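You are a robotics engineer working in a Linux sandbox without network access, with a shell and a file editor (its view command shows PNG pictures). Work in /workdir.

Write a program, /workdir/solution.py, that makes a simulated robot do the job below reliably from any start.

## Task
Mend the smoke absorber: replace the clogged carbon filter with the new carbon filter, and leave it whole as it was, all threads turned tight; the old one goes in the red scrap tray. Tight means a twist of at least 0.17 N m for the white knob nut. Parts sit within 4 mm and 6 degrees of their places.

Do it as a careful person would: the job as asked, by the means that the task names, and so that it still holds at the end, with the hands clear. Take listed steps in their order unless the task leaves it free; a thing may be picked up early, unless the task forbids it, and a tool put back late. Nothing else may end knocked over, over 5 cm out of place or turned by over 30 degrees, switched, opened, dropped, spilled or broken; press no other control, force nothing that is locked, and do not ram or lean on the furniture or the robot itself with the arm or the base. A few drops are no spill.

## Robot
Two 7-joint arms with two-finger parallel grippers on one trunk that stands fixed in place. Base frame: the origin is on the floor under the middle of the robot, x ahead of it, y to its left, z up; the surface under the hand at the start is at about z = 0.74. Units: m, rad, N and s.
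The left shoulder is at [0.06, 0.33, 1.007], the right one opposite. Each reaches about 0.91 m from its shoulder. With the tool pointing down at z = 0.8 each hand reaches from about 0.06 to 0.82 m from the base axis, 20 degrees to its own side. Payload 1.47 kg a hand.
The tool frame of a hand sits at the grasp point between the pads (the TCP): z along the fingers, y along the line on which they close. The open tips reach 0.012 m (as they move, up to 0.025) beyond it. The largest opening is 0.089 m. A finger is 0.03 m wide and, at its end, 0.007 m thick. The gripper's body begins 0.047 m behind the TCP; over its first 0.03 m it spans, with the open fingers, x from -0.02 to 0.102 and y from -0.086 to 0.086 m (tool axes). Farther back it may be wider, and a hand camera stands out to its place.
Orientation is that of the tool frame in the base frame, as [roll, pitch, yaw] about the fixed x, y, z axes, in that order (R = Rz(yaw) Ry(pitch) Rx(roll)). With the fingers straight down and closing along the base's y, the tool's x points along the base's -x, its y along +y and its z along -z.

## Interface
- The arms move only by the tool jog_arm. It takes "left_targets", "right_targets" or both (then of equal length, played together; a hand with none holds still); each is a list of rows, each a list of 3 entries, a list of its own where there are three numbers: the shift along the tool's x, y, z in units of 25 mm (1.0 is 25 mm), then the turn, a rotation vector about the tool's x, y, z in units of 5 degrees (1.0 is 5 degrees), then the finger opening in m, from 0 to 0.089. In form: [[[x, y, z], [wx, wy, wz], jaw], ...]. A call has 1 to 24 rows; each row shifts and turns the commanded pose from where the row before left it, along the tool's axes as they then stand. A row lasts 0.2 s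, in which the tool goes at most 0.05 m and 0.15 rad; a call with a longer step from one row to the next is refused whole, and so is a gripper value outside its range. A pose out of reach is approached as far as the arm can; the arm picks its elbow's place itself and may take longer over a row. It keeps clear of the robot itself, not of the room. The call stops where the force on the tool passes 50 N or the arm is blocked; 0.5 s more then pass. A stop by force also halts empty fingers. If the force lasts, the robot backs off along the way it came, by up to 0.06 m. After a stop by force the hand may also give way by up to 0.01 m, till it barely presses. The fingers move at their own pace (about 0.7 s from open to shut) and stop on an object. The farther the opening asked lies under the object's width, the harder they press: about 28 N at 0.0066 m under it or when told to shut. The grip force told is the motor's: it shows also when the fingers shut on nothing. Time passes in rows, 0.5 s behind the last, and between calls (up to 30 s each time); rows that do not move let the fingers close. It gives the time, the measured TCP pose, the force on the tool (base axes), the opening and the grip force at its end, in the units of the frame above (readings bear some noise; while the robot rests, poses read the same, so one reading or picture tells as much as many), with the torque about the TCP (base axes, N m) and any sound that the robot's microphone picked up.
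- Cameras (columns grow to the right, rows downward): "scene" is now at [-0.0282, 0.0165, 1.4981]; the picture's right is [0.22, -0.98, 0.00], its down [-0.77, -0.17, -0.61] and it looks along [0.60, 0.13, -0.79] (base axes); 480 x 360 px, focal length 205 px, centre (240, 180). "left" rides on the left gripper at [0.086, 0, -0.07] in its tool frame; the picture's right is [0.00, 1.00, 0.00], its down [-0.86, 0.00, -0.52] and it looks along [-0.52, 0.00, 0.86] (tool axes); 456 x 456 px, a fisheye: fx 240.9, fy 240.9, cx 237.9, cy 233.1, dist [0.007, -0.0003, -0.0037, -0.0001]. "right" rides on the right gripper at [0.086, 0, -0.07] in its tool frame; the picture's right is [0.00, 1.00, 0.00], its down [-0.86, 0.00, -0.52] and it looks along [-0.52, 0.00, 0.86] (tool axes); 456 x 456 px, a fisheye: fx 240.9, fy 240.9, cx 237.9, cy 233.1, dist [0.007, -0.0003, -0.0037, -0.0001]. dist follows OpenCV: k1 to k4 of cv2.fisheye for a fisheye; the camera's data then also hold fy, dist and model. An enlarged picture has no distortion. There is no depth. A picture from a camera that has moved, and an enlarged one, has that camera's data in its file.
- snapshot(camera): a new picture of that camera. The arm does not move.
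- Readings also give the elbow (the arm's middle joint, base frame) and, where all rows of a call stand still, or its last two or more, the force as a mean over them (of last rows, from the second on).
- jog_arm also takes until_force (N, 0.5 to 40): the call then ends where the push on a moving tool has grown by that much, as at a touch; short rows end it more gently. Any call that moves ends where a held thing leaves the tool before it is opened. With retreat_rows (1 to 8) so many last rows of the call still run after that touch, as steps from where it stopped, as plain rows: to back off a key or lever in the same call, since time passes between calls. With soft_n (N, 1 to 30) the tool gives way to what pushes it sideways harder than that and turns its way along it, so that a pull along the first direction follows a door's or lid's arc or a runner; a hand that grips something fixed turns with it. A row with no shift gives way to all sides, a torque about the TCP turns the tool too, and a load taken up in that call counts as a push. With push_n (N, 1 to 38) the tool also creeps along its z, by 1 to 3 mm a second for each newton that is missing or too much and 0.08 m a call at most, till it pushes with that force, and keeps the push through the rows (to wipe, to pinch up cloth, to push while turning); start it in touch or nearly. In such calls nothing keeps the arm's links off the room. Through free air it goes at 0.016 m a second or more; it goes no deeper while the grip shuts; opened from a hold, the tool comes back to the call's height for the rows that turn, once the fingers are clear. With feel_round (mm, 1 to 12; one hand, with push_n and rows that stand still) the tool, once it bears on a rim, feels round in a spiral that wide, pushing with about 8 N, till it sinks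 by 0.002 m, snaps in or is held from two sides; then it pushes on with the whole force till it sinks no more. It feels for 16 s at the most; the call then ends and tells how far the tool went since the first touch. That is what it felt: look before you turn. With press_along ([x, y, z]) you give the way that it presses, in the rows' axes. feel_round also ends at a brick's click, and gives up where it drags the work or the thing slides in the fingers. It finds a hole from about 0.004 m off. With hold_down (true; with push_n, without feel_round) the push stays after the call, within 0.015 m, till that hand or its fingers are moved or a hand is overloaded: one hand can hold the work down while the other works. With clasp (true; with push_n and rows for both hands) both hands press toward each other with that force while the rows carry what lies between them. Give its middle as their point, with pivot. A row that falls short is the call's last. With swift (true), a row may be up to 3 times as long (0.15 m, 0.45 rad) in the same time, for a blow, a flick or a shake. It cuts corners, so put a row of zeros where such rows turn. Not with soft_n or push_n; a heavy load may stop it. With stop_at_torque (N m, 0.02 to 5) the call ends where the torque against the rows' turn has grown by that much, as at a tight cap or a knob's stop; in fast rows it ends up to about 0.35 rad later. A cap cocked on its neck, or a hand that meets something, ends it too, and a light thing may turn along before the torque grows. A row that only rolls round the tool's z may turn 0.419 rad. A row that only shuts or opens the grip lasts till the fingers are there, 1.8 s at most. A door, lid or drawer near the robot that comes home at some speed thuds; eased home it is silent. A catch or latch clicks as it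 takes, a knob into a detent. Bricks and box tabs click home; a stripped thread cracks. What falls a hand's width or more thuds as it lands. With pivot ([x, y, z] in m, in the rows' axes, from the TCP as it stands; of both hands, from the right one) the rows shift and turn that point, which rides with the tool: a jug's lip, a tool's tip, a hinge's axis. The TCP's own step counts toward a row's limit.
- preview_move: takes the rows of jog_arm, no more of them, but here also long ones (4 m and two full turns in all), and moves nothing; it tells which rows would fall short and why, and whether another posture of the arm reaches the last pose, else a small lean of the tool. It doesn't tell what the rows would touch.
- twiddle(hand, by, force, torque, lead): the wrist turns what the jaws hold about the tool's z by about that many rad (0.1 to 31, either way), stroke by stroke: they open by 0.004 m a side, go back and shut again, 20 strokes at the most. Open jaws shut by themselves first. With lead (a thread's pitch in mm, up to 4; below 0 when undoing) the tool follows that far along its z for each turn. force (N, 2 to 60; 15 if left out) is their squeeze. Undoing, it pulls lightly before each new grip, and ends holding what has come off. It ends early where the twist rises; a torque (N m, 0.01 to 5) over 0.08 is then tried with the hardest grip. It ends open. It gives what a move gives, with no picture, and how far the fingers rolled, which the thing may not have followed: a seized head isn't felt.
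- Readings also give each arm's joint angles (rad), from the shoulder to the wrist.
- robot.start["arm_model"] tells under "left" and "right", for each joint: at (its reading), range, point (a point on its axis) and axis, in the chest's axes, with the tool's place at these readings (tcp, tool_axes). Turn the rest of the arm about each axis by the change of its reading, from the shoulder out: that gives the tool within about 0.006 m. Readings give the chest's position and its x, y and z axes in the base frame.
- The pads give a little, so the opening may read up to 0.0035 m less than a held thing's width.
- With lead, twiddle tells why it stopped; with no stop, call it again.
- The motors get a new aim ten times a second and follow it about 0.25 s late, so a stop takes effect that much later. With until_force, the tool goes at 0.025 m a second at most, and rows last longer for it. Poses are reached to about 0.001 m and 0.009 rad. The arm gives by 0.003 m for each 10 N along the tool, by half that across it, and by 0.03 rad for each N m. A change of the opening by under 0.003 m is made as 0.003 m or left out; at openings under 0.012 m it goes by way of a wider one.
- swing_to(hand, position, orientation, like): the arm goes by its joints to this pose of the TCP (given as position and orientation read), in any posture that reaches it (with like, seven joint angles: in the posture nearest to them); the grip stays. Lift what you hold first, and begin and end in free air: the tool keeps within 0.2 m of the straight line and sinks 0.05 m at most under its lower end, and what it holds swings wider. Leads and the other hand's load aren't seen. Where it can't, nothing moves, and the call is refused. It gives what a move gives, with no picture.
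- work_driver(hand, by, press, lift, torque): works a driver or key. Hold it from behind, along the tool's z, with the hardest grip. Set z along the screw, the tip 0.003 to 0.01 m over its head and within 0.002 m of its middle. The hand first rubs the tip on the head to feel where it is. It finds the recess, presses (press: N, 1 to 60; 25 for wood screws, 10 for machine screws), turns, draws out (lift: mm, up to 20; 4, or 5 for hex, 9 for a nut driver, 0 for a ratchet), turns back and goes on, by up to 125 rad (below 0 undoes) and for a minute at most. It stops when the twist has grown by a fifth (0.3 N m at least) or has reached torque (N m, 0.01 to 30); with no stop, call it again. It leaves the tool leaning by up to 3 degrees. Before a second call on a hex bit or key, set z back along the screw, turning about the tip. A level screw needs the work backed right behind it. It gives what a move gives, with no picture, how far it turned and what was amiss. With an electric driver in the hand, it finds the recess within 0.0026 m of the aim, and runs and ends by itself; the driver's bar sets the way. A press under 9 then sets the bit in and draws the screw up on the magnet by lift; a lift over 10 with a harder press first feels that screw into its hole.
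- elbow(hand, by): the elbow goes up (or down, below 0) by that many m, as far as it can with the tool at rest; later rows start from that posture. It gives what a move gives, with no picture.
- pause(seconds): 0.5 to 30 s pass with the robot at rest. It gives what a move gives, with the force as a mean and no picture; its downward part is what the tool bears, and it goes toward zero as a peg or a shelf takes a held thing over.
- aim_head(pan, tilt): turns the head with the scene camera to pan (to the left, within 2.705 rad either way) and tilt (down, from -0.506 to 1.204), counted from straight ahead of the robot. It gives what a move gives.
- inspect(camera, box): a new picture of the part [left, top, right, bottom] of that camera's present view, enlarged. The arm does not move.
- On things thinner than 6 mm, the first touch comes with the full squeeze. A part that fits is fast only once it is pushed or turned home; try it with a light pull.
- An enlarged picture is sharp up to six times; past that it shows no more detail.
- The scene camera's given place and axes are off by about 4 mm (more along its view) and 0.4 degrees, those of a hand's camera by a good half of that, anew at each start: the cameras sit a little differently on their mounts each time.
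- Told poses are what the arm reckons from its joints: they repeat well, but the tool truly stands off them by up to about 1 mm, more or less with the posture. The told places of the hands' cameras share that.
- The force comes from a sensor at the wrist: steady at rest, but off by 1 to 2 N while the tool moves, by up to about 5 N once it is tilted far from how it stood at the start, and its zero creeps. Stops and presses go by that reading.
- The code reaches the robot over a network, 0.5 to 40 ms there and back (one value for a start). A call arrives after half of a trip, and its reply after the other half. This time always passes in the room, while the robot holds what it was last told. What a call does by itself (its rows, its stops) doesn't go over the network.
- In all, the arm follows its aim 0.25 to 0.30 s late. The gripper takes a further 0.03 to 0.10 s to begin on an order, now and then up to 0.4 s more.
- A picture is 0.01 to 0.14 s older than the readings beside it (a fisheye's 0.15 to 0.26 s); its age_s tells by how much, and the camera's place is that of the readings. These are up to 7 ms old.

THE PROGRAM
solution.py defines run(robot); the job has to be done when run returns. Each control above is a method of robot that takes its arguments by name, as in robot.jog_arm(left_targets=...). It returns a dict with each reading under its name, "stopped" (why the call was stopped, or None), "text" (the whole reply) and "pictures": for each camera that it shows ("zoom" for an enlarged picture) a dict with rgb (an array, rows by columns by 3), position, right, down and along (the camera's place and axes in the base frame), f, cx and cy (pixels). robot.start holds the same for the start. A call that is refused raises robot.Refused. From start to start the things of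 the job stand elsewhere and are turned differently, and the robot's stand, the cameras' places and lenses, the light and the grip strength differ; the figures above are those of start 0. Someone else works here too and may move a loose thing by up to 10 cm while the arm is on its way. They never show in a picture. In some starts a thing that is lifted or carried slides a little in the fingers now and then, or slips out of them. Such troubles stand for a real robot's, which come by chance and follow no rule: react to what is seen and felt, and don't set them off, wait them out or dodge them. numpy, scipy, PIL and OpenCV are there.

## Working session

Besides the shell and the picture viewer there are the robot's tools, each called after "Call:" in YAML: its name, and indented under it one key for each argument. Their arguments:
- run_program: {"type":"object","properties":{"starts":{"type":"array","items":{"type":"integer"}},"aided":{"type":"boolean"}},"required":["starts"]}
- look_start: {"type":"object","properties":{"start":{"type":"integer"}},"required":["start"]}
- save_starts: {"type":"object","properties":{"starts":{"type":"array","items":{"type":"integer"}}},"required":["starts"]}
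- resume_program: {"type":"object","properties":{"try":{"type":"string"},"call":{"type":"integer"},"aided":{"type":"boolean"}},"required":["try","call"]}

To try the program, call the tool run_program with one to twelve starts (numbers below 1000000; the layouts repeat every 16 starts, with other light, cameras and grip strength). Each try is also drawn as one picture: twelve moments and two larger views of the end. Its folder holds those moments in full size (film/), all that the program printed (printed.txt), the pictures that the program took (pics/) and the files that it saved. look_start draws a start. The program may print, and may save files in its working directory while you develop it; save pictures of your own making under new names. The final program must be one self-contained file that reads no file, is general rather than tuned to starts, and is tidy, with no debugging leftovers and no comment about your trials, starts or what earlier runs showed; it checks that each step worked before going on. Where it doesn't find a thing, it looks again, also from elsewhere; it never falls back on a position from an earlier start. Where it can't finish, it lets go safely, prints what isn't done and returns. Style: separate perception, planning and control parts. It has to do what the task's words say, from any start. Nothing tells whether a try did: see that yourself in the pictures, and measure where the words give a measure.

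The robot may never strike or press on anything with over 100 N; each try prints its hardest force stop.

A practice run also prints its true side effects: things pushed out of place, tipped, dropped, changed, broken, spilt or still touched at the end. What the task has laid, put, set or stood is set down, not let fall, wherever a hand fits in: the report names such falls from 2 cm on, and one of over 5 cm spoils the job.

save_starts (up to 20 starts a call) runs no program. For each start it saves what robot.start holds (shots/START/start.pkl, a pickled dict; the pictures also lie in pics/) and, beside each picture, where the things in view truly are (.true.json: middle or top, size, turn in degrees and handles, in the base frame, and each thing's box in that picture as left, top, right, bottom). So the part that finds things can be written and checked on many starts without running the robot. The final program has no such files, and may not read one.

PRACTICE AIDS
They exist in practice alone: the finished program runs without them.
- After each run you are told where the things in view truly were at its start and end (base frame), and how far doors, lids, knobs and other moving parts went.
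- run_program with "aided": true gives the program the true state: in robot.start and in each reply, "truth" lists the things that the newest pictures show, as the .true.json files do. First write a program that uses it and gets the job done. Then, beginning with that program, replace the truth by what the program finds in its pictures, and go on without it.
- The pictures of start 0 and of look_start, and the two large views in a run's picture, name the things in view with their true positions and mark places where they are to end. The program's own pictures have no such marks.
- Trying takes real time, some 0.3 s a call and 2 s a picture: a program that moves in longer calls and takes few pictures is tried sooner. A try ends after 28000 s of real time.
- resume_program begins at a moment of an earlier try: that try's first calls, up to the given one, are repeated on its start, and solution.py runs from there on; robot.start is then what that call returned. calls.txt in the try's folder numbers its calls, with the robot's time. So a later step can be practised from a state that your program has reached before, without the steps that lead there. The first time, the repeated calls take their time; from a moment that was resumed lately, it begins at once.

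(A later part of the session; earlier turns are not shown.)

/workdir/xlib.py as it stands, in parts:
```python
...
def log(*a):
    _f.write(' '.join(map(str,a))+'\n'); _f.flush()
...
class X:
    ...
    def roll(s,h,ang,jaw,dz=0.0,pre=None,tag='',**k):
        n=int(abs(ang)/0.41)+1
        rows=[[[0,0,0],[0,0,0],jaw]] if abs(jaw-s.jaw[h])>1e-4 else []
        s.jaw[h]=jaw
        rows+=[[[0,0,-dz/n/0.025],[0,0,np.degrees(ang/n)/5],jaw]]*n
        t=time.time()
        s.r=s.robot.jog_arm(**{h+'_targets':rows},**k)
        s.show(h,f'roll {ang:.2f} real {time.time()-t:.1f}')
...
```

View /workdir/v.png

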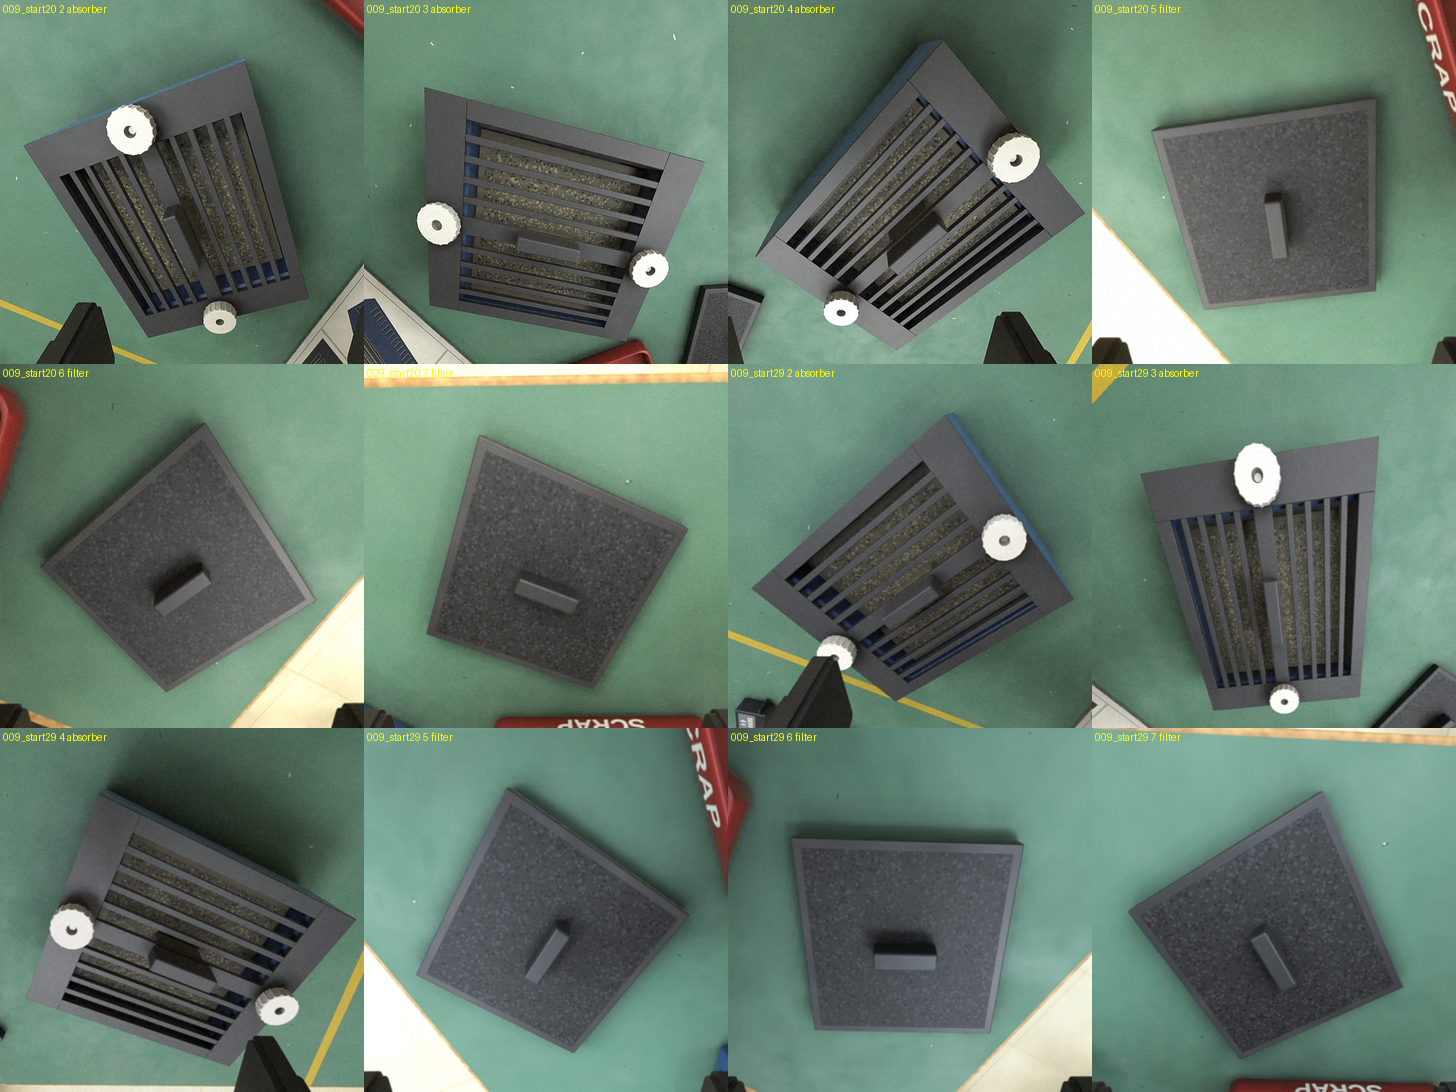

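```bash
mkdir -p /workdir/src; cd /workdir; cat > src/a_things.py <<'E'
"""Mends the smoke absorber: swaps its clogged carbon filter for the new one.

Parts: the things of the job, perception, planning, control, and the job itself.
Poses are 4 x 4 matrices in the base frame; units are m, rad, N and s.
"""
from dataclasses import dataclass
from itertools import product

import cv2
import numpy as np
from scipy.spatial import ConvexHull
from scipy.spatial.transform import Rotation

# ======================================================================================
# Geometry and the things of the job
# ======================================================================================

BENCH = 0.74         # height of the bench top
BODY_TOP = 0.070     # heights over the absorber's foot
FILTER_SEAT = 0.038
NUT_SEAT = 0.0745
STUD_TOP = 0.085
STUD_X = 0.075       # the studs stand this far either side of the absorber's middle
TRAY_FLOOR = 0.004
NUT_RADIUS = 0.0123
NUT_BORE = 0.0033
PITCH = 0.001        # of the studs' thread


def frame(position=(0.0, 0.0, 0.0), yaw=0.0):
    """Upright pose; arrays of positions and yaws give an array of poses."""
    position, yaw = np.asarray(position, float), np.asarray(yaw, float)
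    pose = np.tile(np.eye(4), np.broadcast_shapes(position.shape[:-1], yaw.shape) + (1, 1))
    pose[..., 0, 0] = pose[..., 1, 1] = np.cos(yaw)
    pose[..., 1, 0], pose[..., 0, 1] = np.sin(yaw), -np.sin(yaw)
    pose[..., :3, 3] = position
    return pose


def offset(shift=(0.0, 0.0, 0.0), turn=(0.0, 0.0, 0.0)):
    """Pose from a shift and a rotation vector."""
    pose = frame(shift)
    pose[:3, :3] = Rotation.from_rotvec(turn).as_matrix()
    return pose


def raised(pose, height):
    return frame((0.0, 0.0, height)) @ pose


def place(pose, points):
    """Points given in a pose's frame, in the frame around it."""
    return np.asarray(points) @ np.swapaxes(pose[..., :3, :3], -1, -2) + pose[..., None, :3, 3]


def yaw_of(pose):
    return np.arctan2(pose[..., 1, 0], pose[..., 0, 0])


def tilt_of(pose):
    return np.arccos(np.clip(pose[2, 2], -1.0, 1.0))


def turn_of(pose):
    return Rotation.from_matrix(pose[:3, :3]).as_rotvec()


def wrap(angle, period=2 * np.pi):
    return (angle + period / 2) % period - period / 2


def apart(a, b):
    """Distance of two poses, seen from above."""
    return np.linalg.norm(a[..., :2, 3] - b[..., :2, 3], axis=-1)


def circle(radius, height, count):
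    angles = np.arange(count) * 2 * np.pi / count
    return np.column_stack([radius * np.cos(angles), radius * np.sin(angles), np.full(count, height)])


class Solid:
    """A convex body with the colour class that it shows (None: any)."""

    def __init__(self, corners, colour=None):
        self.corners = np.asarray(corners, float)
        self.planes = np.unique(ConvexHull(self.corners).equations.round(6), axis=0)
        self.colour = colour

    def distance(self, points):
        return (points @ self.planes[:, :3].T + self.planes[:, 3]).max(-1)


def box(length, width, bottom, top, colour=None):
    return Solid(list(product((-length / 2, length / 2), (-width / 2, width / 2), (bottom, top))), colour)


@dataclass
class Shape:
    """A thing's model: origin in the middle of its foot, x along its handle."""
    layers: list             # solids as they cover one another in a picture
    outline: Solid           # the solid whose edges are measured
    symmetry: float          # turning by this angle leaves the outline as it was
    height: float            # with handles, studs and nuts
    shoulder: float = 0.0    # the fingertips stop just over this height
    grip: float = 0.0        # width between the fingers

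    @property
    def top(self):
        return self.outline.corners[:, 2].max()

    @property
    def radius(self):
        return np.linalg.norm(self.outline.corners[:, :2], axis=1).max()


def _shapes():
    body = box(0.174, 0.142, 0.0, BODY_TOP, "blue")
    plate = box(0.174, 0.142, 0.0, NUT_SEAT - BODY_TOP, "grey")
    pad = box(0.120, 0.120, 0.0, 0.012, "grey")
    tray = box(0.165, 0.165, 0.0, 0.028, "red")
    knob = Solid(np.vstack([circle(NUT_RADIUS, z, 16) for z in (0.0, 0.015)]), "white")
    board = Solid([(x, y, z) for x in (-0.21, 0.21) for y, z in ((-0.096, 0), (0.096, 0), (0.039, 0.265))],
                  "print")
    closed = [body, box(0.174, 0.142, BODY_TOP, NUT_SEAT, "grey"), box(0.126, 0.122, 0.074, NUT_SEAT)]
    return (Shape(closed, box(0.174, 0.142, 0.0, NUT_SEAT, "casing"), np.pi, 0.094, NUT_SEAT, 0.010),
            Shape([body, box(0.128, 0.128, 0.069, BODY_TOP)], body, np.pi, STUD_TOP),
            Shape([plate, box(0.126, 0.122, 0.004, 0.0045)], plate, np.pi, 0.024, 0.0045, 0.010),
            Shape([pad], pad, np.pi / 2, 0.029, 0.012, 0.010),
            Shape([tray, box(0.110, 0.110, 0.027, 0.028)], tray, np.pi / 2, 0.034),
            Shape([knob], knob, 0.0, 0.015, 0.0, 0.0245),
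            Shape([board], board, 2 * np.pi, 0.265))


CLOSED_ABSORBER, OPEN_ABSORBER, GRILLE, FILTER, TRAY, NUT, LEAFLET = _shapes()
TAB = box(0.036, 0.010, 0.012, FILTER.height)


@dataclass(eq=False)
class Thing:
    name: str
    shape: Shape
    pose: np.ndarray = None
E
cat > src/b_perception.py <<'E'


# ======================================================================================
# Perception
# ======================================================================================

MAT_TINT = np.array([-0.27, -0.16])   # log(red / green), log(blue / green) of the mat against grey

# How far a fitted pose may leave its guess: shifts and turns along the thing's own axes.
RESTING = np.array([0.02, 0.02, 0.0003, 0.001, 0.001, 0.2])
ANYHOW = np.array([0.02, 0.02, 0.02, 0.3, 0.3, 0.3])
PINCHED = np.array([0.01, 0.0005, 0.005, 0.005, 0.2, 0.01])
MOUNT_ERROR = np.array([0.0025, 0.0025, 0.003, 0.004, 0.004, 0.004])


def ramp(value, low, high):
    return np.clip((value - low) / (high - low), 0.0, 1.0)


def colour_classes(rgb):
    """Each pixel's share in the colour classes, with the green mat as the white balance."""
    level = np.log(cv2.GaussianBlur(rgb, (0, 0), 1.2) + 8)
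    red, blue, light = level[..., 0] - level[..., 1], level[..., 2] - level[..., 1], level.mean(-1)
    mat = (abs(red + 0.29) < 0.15) & (abs(blue + 0.2) < 0.15)
    usual = [np.median(c[mat]) for c in (red, blue, light)] if mat.mean() > 0.05 else (-0.26, -0.19, 4.85)
    red, blue = red - float(usual[0] - MAT_TINT[0]), blue - float(usual[1] - MAT_TINT[1])
    light = light - float(usual[2])
    classes = {"green": ramp(-red, 0.07, 0.17) * ramp(-blue, -0.02, 0.06),
               "blue": ramp(blue, 0.10, 0.22),
               "red": ramp(red, 0.25, 0.4) * ramp(blue, -0.45, -0.3)}
    plain = (1 - np.maximum(classes["green"], classes["blue"])) * ramp(-red, -0.35, -0.2)
    classes["white"] = plain * ramp(light, 0.15, 0.35)
    classes["grey"] = plain - classes["white"]
    classes["casing"] = classes["grey"] + classes["blue"]
    classes["print"] = 1 - classes["green"]
    classes["yellowish"] = -blue
    classes["light"] = light
    return classes


class View:
    """An enlarged picture with its camera; mount corrects the camera's told place."""

    def __init__(self, picture, mount=np.eye(4)):
        axes = np.column_stack([picture[key] for key in ("right", "down", "along")])
        self.camera = offset(picture["position"], Rotation.from_matrix(axes).as_rotvec()) @ mount
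        self.focal = picture["f"]
        self.middle = np.array([picture["cx"], picture["cy"]]) - 0.5
        self.rgb = picture["rgb"].astype(np.float32)
        self.classes = colour_classes(self.rgb)
        self.seen = np.ones(self.rgb.shape[:2], np.float32)

    @property
    def eye(self):
        return self.camera[:3, 3]

    def project(self, points):
        local = (points - self.eye) @ self.camera[:3, :3]
        return self.middle + self.focal * local[..., :2] / np.maximum(local[..., 2:], 1e-3)

    def scale(self, points):
        """Pixels to the metre at these points."""
        return self.focal / ((points - self.eye) @ self.camera[:3, 2])

    def cast(self, points, height):
        """Where the lines of sight through the points meet a level plane."""
        rays = points - self.eye
        return self.eye + rays * (height - self.eye[2]) / rays[..., 2:]

    def hide(self, corners):
        """Leaves out the part of the picture that a convex body covers."""
        pixels = np.clip(self.project(corners), -1e4, 1e4)
        cv2.fillConvexPoly(self.seen, cv2.convexHull(pixels.round().astype(np.int32)), 0.0)

    @staticmethod
    def sample(image, pixels):
        return cv2.remap(image, pixels.astype(np.float32), None, cv2.INTER_LINEAR, borderValue=0)

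    def from_above(self, centre, height, cells, step):
        """The pixels of a square grid of points in a level plane; rows go along y."""
        axis = np.arange(-cells, cells + 1) * step
        x, y = np.meshgrid(centre[0] + axis, centre[1] + axis)
        return self.project(np.dstack([x, y, np.full_like(x, height)]))


def paint(grid, points, origin, step, value):
    """Fills the convex hull of the points in a grid whose first cell lies at origin."""
    corners = ((points[:, :2] - origin) / step * 16).round().astype(np.int32)
    cv2.fillConvexPoly(grid, cv2.convexHull(corners), value, shift=4)


def templates(view, shape, pose, cells, step):
    """Weights for each colour class, and for a band around the thing, as seen in the plane of its top."""
    labels = np.zeros((2 * cells + 1, 2 * cells + 1), np.uint8)
    for number, solid in enumerate(shape.layers, 1):
        flat = view.cast(place(pose, solid.corners), pose[2, 3] + shape.top)
        paint(labels, flat, pose[:2, 3] - cells * step, step, number)
    outside = cv2.distanceTransform((labels == 0).astype(np.uint8), cv2.DIST_L2, 3) * step
    band = (outside > 0) & (outside <= max(min(0.015, shape.radius / 2), 1.5 * step))
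    parts = {solid.colour: labels == number for number, solid in enumerate(shape.layers, 1) if solid.colour}
    area = sum(part.sum() for part in parts.values())
    weights = {colour: part / (2 * area) for colour, part in parts.items()}
    weights["around"] = band / (2 * band.sum())
    return {colour: weight.astype(np.float32) for colour, weight in weights.items()}


def match(view, shape, guess, radius, step, turns):
    """Scores from -1 to 1 for upright poses on a grid around the guess: [turn, row, column]."""
    centre, top = guess[:3, 3], guess[2, 3] + shape.top
    walls = np.linalg.norm(view.cast(centre, top)[:2] - centre[:2])
    cells = int((shape.radius + walls + 0.016) / step) + 2
    pixels = view.from_above(centre, top, cells + int(radius / step), step)
    seen = view.sample(view.seen, pixels)
    agreement = {s.colour: 2 * view.sample(view.classes[s.colour], pixels) - 1 for s in shape.layers if s.colour}
    agreement["around"] = 1 - 2 * view.sample(view.classes[shape.outline.colour], pixels)
    agreement["around"] = 0.6 * agreement["around"] + 0.4 * view.sample(view.classes["green"], pixels)
    scores = []
    for turn in turns:
        weights = templates(view, shape, frame(centre, yaw_of(guess) + turn), cells, step)
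        total = sum(cv2.matchTemplate(agreement[c] * seen, w, cv2.TM_CCORR) for c, w in weights.items())
        scores.append(total / np.maximum(cv2.matchTemplate(seen, sum(weights.values()), cv2.TM_CCORR), 0.3))
    return np.array(scores)


def search(view, shape, guess, radius, tries=1):
    """The upright poses within radius of the guess that suit the picture best, as (score, pose)."""
    def best(scores, around, step, turns):
        turn, row, column = np.unravel_index(scores.argmax(), scores.shape)
        shift = (np.array([column, row]) - scores.shape[1] // 2) * step
        return scores.max(), frame(around[:3, 3] + [*shift, 0.0], yaw_of(around) + turns[turn])

    step = shape.radius / 18 if shape.symmetry else shape.radius / 5
    turns = np.arange(-shape.symmetry / 2, shape.symmetry / 2, np.radians(7.5)) if shape.symmetry else [0.0]
    small_turns = np.radians(np.arange(-8, 9, 2)) if shape.symmetry else [0.0]
    scores = match(view, shape, guess, radius, step, turns)
    rows, columns = np.indices(scores.shape[1:])
    found = []
    for _ in range(tries):
        _, pose = best(scores, guess, step, turns)
        for fine in (step, step / 3):
            score, pose = best(match(view, shape, pose, 6 * fine, fine, small_turns), pose, fine, small_turns)
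        found.append((score, pose))
        row, column = np.unravel_index(scores.max(0).argmax(), rows.shape)
        scores[:, np.hypot(rows - row, columns - column) * step < shape.radius] = -1
    return sorted(found, key=lambda hit: -hit[0])


def outline_points(view, shape, pose):
    """Points on a thing's outline in its own frame, and the outward normals there in the picture."""
    if shape is NUT:
        rims = [(circle(NUT_RADIUS, NUT.top, 32), 1.0), (circle(NUT_BORE, NUT.top, 16), -1.0)]
        points = np.vstack([rim for rim, _ in rims])
        along = np.vstack([side * np.cross((0, 0, 1), rim) for rim, side in rims])
        along *= np.sign((view.eye - pose[:3, 3]) @ pose[:3, 2])
    else:
        corners = shape.outline.corners
        order = cv2.convexHull(view.project(place(pose, corners)).astype(np.float32), clockwise=True,
                               returnPoints=False)[:, 0]
        points, along = [], []
        for start, end in zip(corners[order], corners[np.roll(order, -1)]):
            length = np.linalg.norm(end - start)
            for part in np.arange(0.010, length - 0.008, 0.005) / length:
                points.append(start + part * (end - start))
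                along.append(end - start)
        points, along = np.array(points), np.array(along)
    way = view.project(place(pose, points + 1e-3 * along)) - view.project(place(pose, points))
    way /= np.linalg.norm(way, axis=1, keepdims=True)
    return points, np.column_stack([-way[:, 1], way[:, 0]])


def find_edges(view, shape, pose, reach):
    """Looks across the outline, up to reach either way, for the step from the thing to what is behind.

    Gives the points in view, the normals, the pixels found, and which of them are clear steps.
    """
    points, normals = outline_points(view, shape, pose)
    world = place(pose, points)
    pixels, scale = view.project(world), view.scale(world)
    flank = 5
    span = int(np.clip(reach * np.median(scale), 2, 80)) + flank
    across = np.arange(-span, span + 1)
    lines = pixels[:, None] + across[:, None] * normals[:, None]
    tangents = np.column_stack([normals[:, 1], -normals[:, 0]])[:, None]

    def profile(image):
        return np.mean([view.sample(image, lines + side * tangents) for side in (-3, -1.5, 0, 1.5, 3)], 0)

    visible = profile(view.seen)[:, span - flank:span + flank + 1].min(1) > 0.99
    inside = profile(view.classes["light" if shape is NUT else shape.outline.colour])
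    sums = np.cumsum(inside, 1)
    step = (2 * sums[:, flank:-flank] - sums[:, :-2 * flank] - sums[:, 2 * flank:]) / flank
    step[profile(view.seen)[:, flank:-flank] < 0.99] = 0
    rows = np.arange(len(points))
    rough = (step * (1 - 0.3 * (across[flank:-flank] / span) ** 2)).argmax(1)
    clear = step[rows, rough] > (0.12 if shape is NUT else 0.4)
    contrast = np.linalg.norm(np.diff(profile(view.rgb), axis=1), axis=2) ** 2
    near = (rough + flank)[:, None] + np.arange(-3, 4)
    weights = contrast[rows[:, None], near] + 1e-6
    found = pixels + ((weights * (across[near] + 0.5)).sum(1) / weights.sum(1))[:, None] * normals
    return points[visible], normals[visible], found[visible], clear[visible]


@dataclass
class Fit:
    pose: np.ndarray
    mount: np.ndarray    # further correction of the camera's place
    support: float       # share of the visible outline that lies on edges in the picture
    count: int           # of such points


def fit_outline(views, shape, guess, freedom, reach=0.004, mount_error=np.zeros(6)):
    """Moves a thing's model, and the camera's mount if asked, until the outline lies on the pictures' edges."""
    spread = np.concatenate([freedom, mount_error])
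    cameras = [view.camera for view in views]
    change = np.zeros(12)

    def unpack(values):
        values = values * spread
        mount = offset(values[6:9], values[9:])
        for view, camera in zip(views, cameras):
            view.camera = camera @ mount
        return guess @ offset(values[:3], values[3:6]), mount

    def misses(values, edges):
        pose, _ = unpack(values)
        parts = []
        for view, (points, normals, pixels, clear) in zip(views, edges):
            world = place(pose, points[clear])
            parts.append(((view.project(world) - pixels[clear]) * normals[clear]).sum(1) / view.scale(world))
        return np.concatenate(parts)

    for width in np.geomspace(reach, 0.001, 3 + int(reach > 0.005) * 3):
        edges = [find_edges(view, shape, unpack(change)[0], width) for view in views]
        for tolerance in (width / 2, width / 4, width / 6):
            miss = misses(change, edges)
            slopes = np.column_stack([(misses(change + 1e-3 * e, edges) - miss) / 1e-3 for e in np.eye(12)])
            weights = 1 / (1 + (miss / tolerance) ** 2) / (0.0006 + width / 2) ** 2
            change = change - np.linalg.solve(slopes.T * weights @ slopes + np.eye(12),
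                                              slopes.T @ (weights * miss) + change)
    pose, mount = unpack(change)
    close = np.maximum(0.0006, 1.0 / views[0].scale(pose[:3, 3]))
    count = int((abs(misses(change, edges)) < close).sum())
    for view, camera in zip(views, cameras):
        view.camera = camera
    return Fit(pose, mount, count / max(sum(len(edge[0]) for edge in edges), 1), count)


def along_tab(view, pose):
    """A filter's pose, turned so that x lies along its tab."""
    def evidence(candidate):
        total = 0.0
        for side, height in product((-0.005, 0.005), (FILTER.top, FILTER.height)):
            x, y = np.meshgrid(np.linspace(-0.016, 0.016, 17), side + np.linspace(-0.0025, 0.0025, 7))
            strip = view.sample(view.classes["light"],
                                view.project(place(candidate, np.dstack([x, y, np.full_like(x, height)]))))
            total += abs(np.percentile(strip[2:] - strip[:-2], (30, 70), axis=1)).min(0).max()
        return total

    return max((pose, pose @ frame(yaw=np.pi / 2)), key=evidence)


def is_clogged(view, pose):
    """Whether the filter at this pose has the tan of a clogged one."""
    x, y = np.meshgrid(np.linspace(-0.045, 0.045, 19), np.linspace(-0.045, 0.045, 19))
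    pixels = view.project(place(pose, np.dstack([x, y, np.full_like(x, FILTER.top)])))
    seen = view.sample(view.seen, pixels) > 0.99
    return np.median(view.sample(view.classes["yellowish"], pixels)[seen]) > 0.07
E
cat > t_scene.py <<'E'
import pickle,glob,time
exec(open('src/a_things.py').read()+open('src/b_perception.py').read())
np.set_printoptions(precision=1,suppress=True,linewidth=190)
def tp(t):
    c=np.array(t['centre']);c[2]=t['foot_top_z'][0];return frame(c,np.radians(t['yaw']))
for d in sorted(glob.glob('runs/00[79]*')):
    s=pickle.load(open(d+'/shots.pkl','rb'))[1]; v=View(s['pic']); T={t['name']:t for t in s['truth']}
    o=d[-2:]
    for n,sh in(('smoke absorber',CLOSED_ABSORBER),('scrap tray',TRAY),('new carbon filter',FILTER),('leaflet',LEAFLET)):
        t0=time.time(); h=search(v,sh,frame((0.65,0,BENCH)),0.45,4); p=h[0][1]
        if sh is FILTER: p=along_tab(v,fit_outline([v],sh,p,RESTING).pose)
        o+=f" |{n.split()[-1][:4]} {h[0][0]:.2f}/{h[1][0]:.2f} "
        if n in T: o+=f"{(p[:2,3]-tp(T[n])[:2,3])*1000} {np.degrees(wrap(yaw_of(p)-yaw_of(tp(T[n])),np.pi if sh is FILTER else sh.symmetry)):.0f} {time.time()-t0:.1f}s"
    print(o)
E
python t_scene.py
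```

```text
16 |abso 0.79/0.48 [-3.3 -8. ] 1 0.3s |tray 0.88/0.35 [-3.9 -6.8] -1 0.2s |filt 0.92/0.56 [-5.7 -7.6] 0 0.2s |leaf 0.74/0.60 [ 310.3 -730.8] -85 0.5s
17 |abso 0.74/0.53 [ 1.4 -4.8] 1 0.3s |tray 0.88/0.39 [ 1.5 -5.1] -0 0.2s |filt 0.91/0.59 [ 2. -3.] -0 0.2s |leaf 0.69/0.68 [ 200.7 -699.9] -102 0.4s
19 |abso 0.77/0.48 [-6.4 11. ] 2 0.3s |tray 0.79/0.39  |filt 0.89/0.59 [-0.5 11.7] 0 0.2s |leaf 0.85/0.69 [-452.  -179.6] 85 0.4s
24 |abso 0.78/0.29 [4.1 5.2] -1 0.3s |tray 0.86/0.42  |filt 0.92/0.56 [3.7 9.6] -1 0.2s |leaf 0.75/0.67 
18 |abso 0.72/0.52 [-14.8   2.4] 1 0.3s |tray 0.84/0.39 [-9.6 -0.7] -0 0.2s |filt 0.90/0.55 [-13.2   2.7] 1 0.2s |leaf 0.86/0.72 [-395.3 -178.9] 89 0.4s
20 |abso 0.75/0.41 [ 1.9 -4.4] -1 0.3s |tray 0.86/0.37  |filt 0.89/0.57 [ 1.4 -1.1] 0 0.2s |leaf 0.84/0.73 [-439.8 -144.4] 80 0.4s
21 |abso 0.77/0.49 [ 0.2 -5. ] -1 0.3s |tray 0.87/0.39 [ 1.2 -2.9] -0 0.2s |filt 0.92/0.55 [-1.5 -2.5] 0 0.2s |leaf 0.83/0.72 [-481.8 -140.4] 84 0.5s
22 |abso 0.72/0.59 [-0.3 -0.4] 0 0.3s |tray 0.88/0.37 [-0.6 -0.7] -0 0.2s |filt 0.94/0.58 [ 2.2 -3.5] -1 0.2s |leaf 0.82/0.59 [-364.5 -207.2] 85 0.4s
23 |abso 0.72/0.52 [-2.4 -3.3] -1 0.3s |tray 0.88/0.39 [-0.6 -2.9] -0 0.2s |filt 0.92/0.56 [ 0.6 -1.9] 0 0.2s |leaf 0.78/0.59 [-371.5 -218.7] 92 0.4s
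25 |abso 0.76/0.57 [ 1.3 -3.8] -0 0.3s |tray 0.87/0.39 [ 1.5 -2.9] -0 0.2s |filt 0.91/0.57 [ 5.8 -4. ] 0 0.2s |leaf 0.84/0.60 [-432.5 -222.9] 89 0.4s
26 |abso 0.70/0.55 [-8.2 -4. ] 0 0.3s |tray 0.81/0.37 [-2.9 -1.3] -1 0.2s |filt 0.84/0.55 [-6.8 -1.2] 0 0.2s |leaf 0.72/0.63 [ 542.5 -361.8] -19 0.4s
27 |abso 0.70/0.57 [ 2.3 -6.8] -1 0.3s |tray 0.85/0.36  |filt 0.92/0.61 [-1.7 -1. ] -1 0.2s |leaf 0.73/0.62 [ 627.3 -365.7] -15 0.4s
28 |abso 0.81/0.46 [ 6.6 -6.5] -0 0.3s |tray 0.78/0.35  |filt 0.88/0.52 [ 9.8 -6.4] -1 0.2s |leaf 0.71/0.59 
29 |abso 0.71/0.51 [-4.6  3.3] -1 0.3s |tray 0.87/0.40 [-0.6  1.4] -0 0.2s |filt 0.88/0.55 [-2.2  2.7] -2 0.2s |leaf 0.77/0.73 [-414.5 -236.4] 82 0.4s
30 |abso 0.72/0.53 [-6.6 -2.6] 0 0.3s |tray 0.86/0.36 [-6.3 -0.7] -1 0.2s |filt 0.91/0.57 [-8.7 -0.4] -1 0.2s |leaf 0.80/0.72 [-429.8 -201.4] 99 0.4s
31 |abso 0.78/0.49 [ 3.2 -9.2] 1 0.3s |tray 0.85/0.36  |filt 0.87/0.59 [ 4.5 -8.3] -1 0.2s |leaf 0.77/0.73 [-414.8 -191.4] 89 0.4s
```

```bash
cd /workdir; cat >> src/b_perception.py <<'E'


def bench_in(view):
    """The part of a picture that the bench top takes: the hull of its green mat."""
    mat = cv2.morphologyEx((view.classes["green"] > 0.6).astype(np.uint8), cv2.MORPH_OPEN, np.ones((5, 5)))
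    _, labels, stats, _ = cv2.connectedComponentsWithStats(mat)
    areas = stats[1:, cv2.CC_STAT_AREA]
    bench = np.zeros(mat.shape, np.float32)
    if areas.size:
        large = np.isin(labels, 1 + np.flatnonzero(areas > 0.05 * areas.max()))
        cv2.fillConvexPoly(bench, cv2.convexHull(cv2.findNonZero(large.astype(np.uint8))), 1.0)
    return bench
E
python - <<'E'
import re
s=open('/workdir/t_scene.py').read()
s=s.replace("t0=time.time(); h=","t0=time.time()\n        if sh is LEAFLET:\n            v.seen=bench_in(v)\n            for a,b in found:v.hide(place(b,a.outline.corners))\n        h=").replace("o=d[-2:]","o=d[-2:];found=[]").replace("        if sh is FILTER: p=","        found.append((sh,p))\n        if sh is not LEAFLET: continue\n        if sh is FILTER: p=")
open('/workdir/t_scene2.py','w').write(s)
E
python t_scene2.py
cat > t_hand.py <<'E'
import pickle,glob,time
exec(open('src/a_things.py').read()+open('src/b_perception.py').read())
np.set_printoptions(precision=2,suppress=True,linewidth=190)
def tp(t):
    c=np.array(t['centre']);c[2]=t['foot_top_z'][0];return frame(c,np.radians(t['yaw']))
rng=np.random.default_rng(0)
for d in sorted(glob.glob('runs/009*')):
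    S=pickle.load(open(d+'/shots.pkl','rb'))
    for tag,n,sh in(('absorber','smoke absorber',CLOSED_ABSORBER),('filter','new carbon filter',FILTER)):
        L=[s for s in S if s['tag']==tag]; T=[t for s in L for t in s['truth'] if t['name']==n]
        if not T: continue
        true=tp(T[0]); V=[View(s['pic']) for s in L]; t0=time.time()
        sc,p=search(V[0],sh,true@frame((*rng.normal(0,.01,2),0),rng.normal(0,.1)),0.03)[0]
        f=fit_outline(V,sh,p,RESTING,0.009,MOUNT_ERROR)
        o=f"{d[-2:]} {tag[:3]} {L[0]['camera'][0]} sc{sc:.2f} sup{f.support:.2f} n{f.count} e{(f.pose-true)[:3,3]*1e3} m{f.mount[:3,3]*1e3}{np.degrees(turn_of(f.mount))} {time.time()-t0:.1f}s"
        V=[View(s['pic'],f.mount) for s in L]
        for v in V:
            sc,p=search(v,sh,true@frame((*rng.normal(0,.01,2),0),rng.normal(0,.1)),0.03)[0]
            g=fit_outline([v],sh,p,RESTING); o+=f" {np.linalg.norm((g.pose-f.pose)[:2,3])*1e3:.2f}"
            if sh is FILTER: o+=f"/{np.degrees(wrap(yaw_of(along_tab(v,g.pose))-yaw_of(true),np.pi)):.0f}"+'NC'[int(is_clogged(v,g.pose))]
            else:
                for sx in(-1,1):
                    q=f.pose@frame((sx*STUD_X,0,NUT_SEAT)); k=fit_outline([v],NUT,q@frame((.001,-.001,0)),RESTING*[1,1,1,1,1,0],0.003)
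                    o+=f"({np.linalg.norm((k.pose-q)[:2,3])*1e3:.2f},{k.support:.1f})"
        print(o)
E
python t_hand.py
```

```text
16 |leaf 0.74/0.68 [ 622.5 -393. ] -11 0.5s
17 |leaf 0.90/0.72 [ -0.3 -15.8] 0 0.4s
19 |leaf 0.69/0.63 [ 480.1 -286.5] -165 0.4s
24 |leaf 0.83/0.64 
18 |leaf 0.74/0.71 [-14.8 -16.4] 175 0.5s
20 |leaf 0.73/0.63 [ 513.8 -324. ] -174 0.4s
21 |leaf 0.80/0.72 [-2.9 -7.9] -179 0.4s
22 |leaf 0.90/0.65 [  3.2 -14.8] 0 0.4s
23 |leaf 0.88/0.58 [  9.  -13.5] -0 0.5s
25 |leaf 0.90/0.65 [  3.6 -17.6] 1 0.4s
26 |leaf 0.77/0.62 [ -4.9 -19.8] 1 0.5s
27 |leaf 0.73/0.73 [-52.6 -15. ] 178 0.4s
28 |leaf 0.77/0.71 
29 |leaf 0.76/0.72 [ 0.2 -9.8] 1 0.4s
30 |leaf 0.72/0.63 [ 523.7 -359.7] -7 0.4s
31 |leaf 0.73/0.63 [ 538.8 -405.2] -18 0.4s
18 abs r sc0.74 sup0.84 n328 e[-0.19  0.69 -0.02] m[ 2.07  0.06 -2.65][-0.07  0.02 -0.02] 0.1s 0.03(0.20,0.7)(0.08,0.8) 0.05(0.32,0.8)(0.44,0.8) 0.03(0.07,0.8)(0.09,0.7)
18 fil r sc0.93 sup0.90 n226 e[-0.71  0.01 -0.05] m[ 1.97  0.58 -5.19][-0.03  0.06  0.01] 0.1s 0.10/1N 0.10/1N 0.41/1N
20 abs l sc0.77 sup0.92 n360 e[ 0.17  0.34 -0.02] m[-0.37 -1.22 -3.32][-0.   -0.16 -0.09] 0.1s 0.04(0.60,0.8)(0.23,0.9) 0.13(0.12,0.9)(0.35,0.7) 0.11(0.22,1.0)(0.08,0.9)
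20 fil r sc0.97 sup0.86 n217 e[ 0.3  -1.17  0.  ] m[-0.34  1.18  1.06][-0.07  0.01  0.01] 0.1s 0.72/1N 0.11/1N 0.18/1N
21 abs r sc0.84 sup0.85 n332 e[-0.62  0.75  0.04] m[-1.8   1.03  5.9 ][-0.11 -0.03  0.01] 0.1s 0.16(0.25,0.8)(0.10,0.9) 0.32(0.08,1.0)(0.38,0.6) 0.13(0.66,0.8)(0.59,0.8)
21 fil r sc0.98 sup0.92 n231 e[-0.28  0.2   0.02] m[-1.39  1.23  3.88][-0.09 -0.05 -0.01] 0.1s 0.10/0N 0.06/0N 0.14/0N
22 abs l sc0.79 sup0.92 n360 e[ 0.23 -0.41 -0.02] m[ 0.91 -1.72 -3.41][0.11 0.05 0.02] 0.1s 0.04(0.14,0.8)(0.32,0.9) 0.15(0.24,0.9)(0.45,0.7) 0.04(0.09,1.0)(0.25,0.8)
22 fil r sc0.95 sup0.97 n244 e[-0.24 -0.61 -0.03] m[-0.53 -0.17 -3.22][-0.03 -0.02 -0.  ] 0.1s 0.06/-0N 0.28/-0N 0.09/-0N
23 abs l sc0.84 sup0.66 n259 e[0.65 0.08 0.04] m[ 0.1  -3.07  1.64][ 0.06 -0.01 -0.01] 0.1s 1.10(1.28,0.9)(1.94,0.9) 0.59(0.56,0.9)(0.85,0.7) 0.55(0.24,1.0)(0.79,0.8)
23 fil r sc0.96 sup0.91 n230 e[ 0.38  0.89 -0.02] m[-0.69 -1.15 -3.86][-0.   -0.01  0.01] 0.1s 0.16/-0N 0.14/-0N 0.39/-0N
25 abs l sc0.85 sup0.93 n340 e[-0.4  -0.41  0.03] m[-0.25 -1.37  2.61][ 0.1  -0.01 -0.01] 0.1s 0.18(0.35,0.7)(0.14,0.9) 0.15(0.12,0.9)(0.37,0.7) 0.10(0.41,0.9)(0.31,0.9)
25 fil r sc0.96 sup0.92 n231 e[-0.46  0.26 -0.01] m[ 1.08 -0.37 -1.43][-0.03  0.01 -0.01] 0.1s 0.04/-0N 0.03/-0N 0.18/-0N
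26 abs r sc0.80 sup0.83 n322 e[0.22 0.41 0.01] m[-2.08  0.04  1.29][ 0.02 -0.02  0.02] 0.1s 0.05(0.17,0.8)(0.28,0.9) 0.13(0.14,0.9)(0.32,0.9) 0.10(0.41,0.8)(0.18,0.7)
26 fil l sc0.94 sup0.80 n201 e[-0.62  0.6  -0.03] m[ 1.95  3.06 -1.12][-0.11  0.07  0.01] 0.1s 0.21/0N 0.66/0N 0.68/0N
27 abs l sc0.77 sup0.84 n306 e[ 0.2  -0.15  0.  ] m[-1.51 -0.18 -0.06][0.12 0.02 0.05] 0.2s 0.15(0.29,0.8)(0.18,0.9) 0.04(0.36,0.8)(0.06,0.8) 0.07(0.08,0.8)(0.17,0.9)
27 fil r sc0.95 sup0.99 n249 e[ 0.49  1.17 -0.02] m[ 0.86  1.38 -1.64][-0.08  0.04  0.01] 0.1s 0.09/-0N 0.06/-0N 0.23/0N
28 abs l sc0.82 sup0.76 n297 e[-0.25 -0.11 -0.04] m[-0.09  0.78 -3.8 ][ 0.04 -0.08  0.04] 0.2s 1.01(0.30,0.9)(0.15,0.9) 0.04(0.15,0.9)(0.34,0.7) 0.03(0.25,0.9)(0.15,0.9)
28 fil r sc0.95 sup0.92 n231 e[-0.62  0.88 -0.02] m[ 2.2   0.83 -1.61][-0.07  0.08  0.01] 0.1s 0.04/1N 1.00/0N 0.15/0N
29 abs l sc0.75 sup0.88 n345 e[-0.46  0.48  0.  ] m[ 1.59 -0.68 -0.19][ 0.03 -0.   -0.03] 0.1s 0.09(0.28,0.7)(0.30,0.5) 0.09(0.22,0.9)(0.26,0.7) 0.10(0.07,0.9)(0.21,0.9)
29 fil r sc0.98 sup0.87 n219 e[ 0.08 -0.5   0.03] m[1.2  0.81 4.24][-0.06  0.05  0.01] 0.1s 0.24/0N 1.69/-0N 0.10/-0N
30 abs l sc0.76 sup0.92 n357 e[ 0.14 -0.17  0.01] m[-1.6  -0.77 -0.04][ 0.08 -0.05 -0.01] 0.2s 0.05(0.24,0.7)(0.29,0.8) 0.20(0.56,0.5)(0.67,0.6) 0.11(0.05,0.9)(0.41,0.8)
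30 fil r sc0.94 sup1.00 n252 e[ 0.18 -0.64 -0.02] m[ 0.76  0.29 -2.19][-0.03  0.03  0.  ] 0.1s 0.29/-1N 0.10/-1N 0.15/-1N
31 abs l sc0.69 sup0.81 n295 e[-0.44  0.38  0.  ] m[-0.22 -0.32 -0.33][0.   0.07 0.05] 0.1s 0.14(0.21,0.7)(0.35,0.9) 0.51(0.32,0.9)(0.70,0.7) 0.16(0.27,0.9)(0.19,0.9)
31 fil r sc0.95 sup0.83 n208 e[ 0.01 -0.54 -0.03] m[-1.08  1.61 -2.32][-0.08 -0.05 -0.01] 0.1s 0.09/0N 0.68/0N 0.27/-0N
```

```bash
cd /workdir; cat > dbg.py <<'E'
import pickle,glob,time
exec(open('src/a_things.py').read()+open('src/b_perception.py').read())
np.set_printoptions(precision=2,suppress=True,linewidth=190)
def tp(t):
    c=np.array(t['centre']);c[2]=t['foot_top_z'][0];return frame(c,np.radians(t['yaw']))
def draw(v,sh,pose,k=1.5,reach=0.002,gain=10):
    im=cv2.resize(v.rgb.astype(np.uint8)[:,:,::-1],None,fx=k,fy=k,interpolation=cv2.INTER_CUBIC).copy()
    m=cv2.resize(v.seen,im.shape[1::-1])<0.5; im[m]=(im[m]*0.6+np.array([0,0,60])).astype(np.uint8)
    P,N,F,C=find_edges(v,sh,pose,reach); U=v.project(place(pose,P))
    for u,f,c in zip(U,F,C):
        a=tuple(((u+.5)*k).astype(int)); b=tuple(((u+.5+(f-u)*gain)*k).astype(int))
        if c: cv2.line(im,a,b,(0,255,255),1)
        cv2.circle(im,a,1,(0,0,255) if c else (255,0,255),-1)
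    return im
def mont(ims,cols,out='v.png'):
    h=max(i.shape[0] for i in ims);w=max(i.shape[1] for i in ims)
    M=np.zeros(((len(ims)+cols-1)//cols*h,cols*w,3),np.uint8)
    for i,im in enumerate(ims): M[i//cols*h:i//cols*h+im.shape[0],i%cols*w:i%cols*w+im.shape[1]]=im
    cv2.imwrite(out,M)
E
cat > t1.py <<'E'
exec(open('dbg.py').read())
ims=[]
for d,tag,n,sh in((29,'filter','new carbon filter',FILTER),(23,'absorber','smoke absorber',CLOSED_ABSORBER)):
    S=pickle.load(open(f'runs/009_start{d}/shots.pkl','rb'))
    L=[s for s in S if s['tag']==tag]; true=tp([t for s in L for t in s['truth'] if t['name']==n][0]); V=[View(s['pic']) for s in L]
    f=fit_outline(V,sh,true,RESTING,0.009,MOUNT_ERROR)
    ims+=[draw(View(s['pic'],f.mount),sh,f.pose,1.1) for s in L]
mont(ims,3)
E
python t1.py
```

```text
(no output)
```

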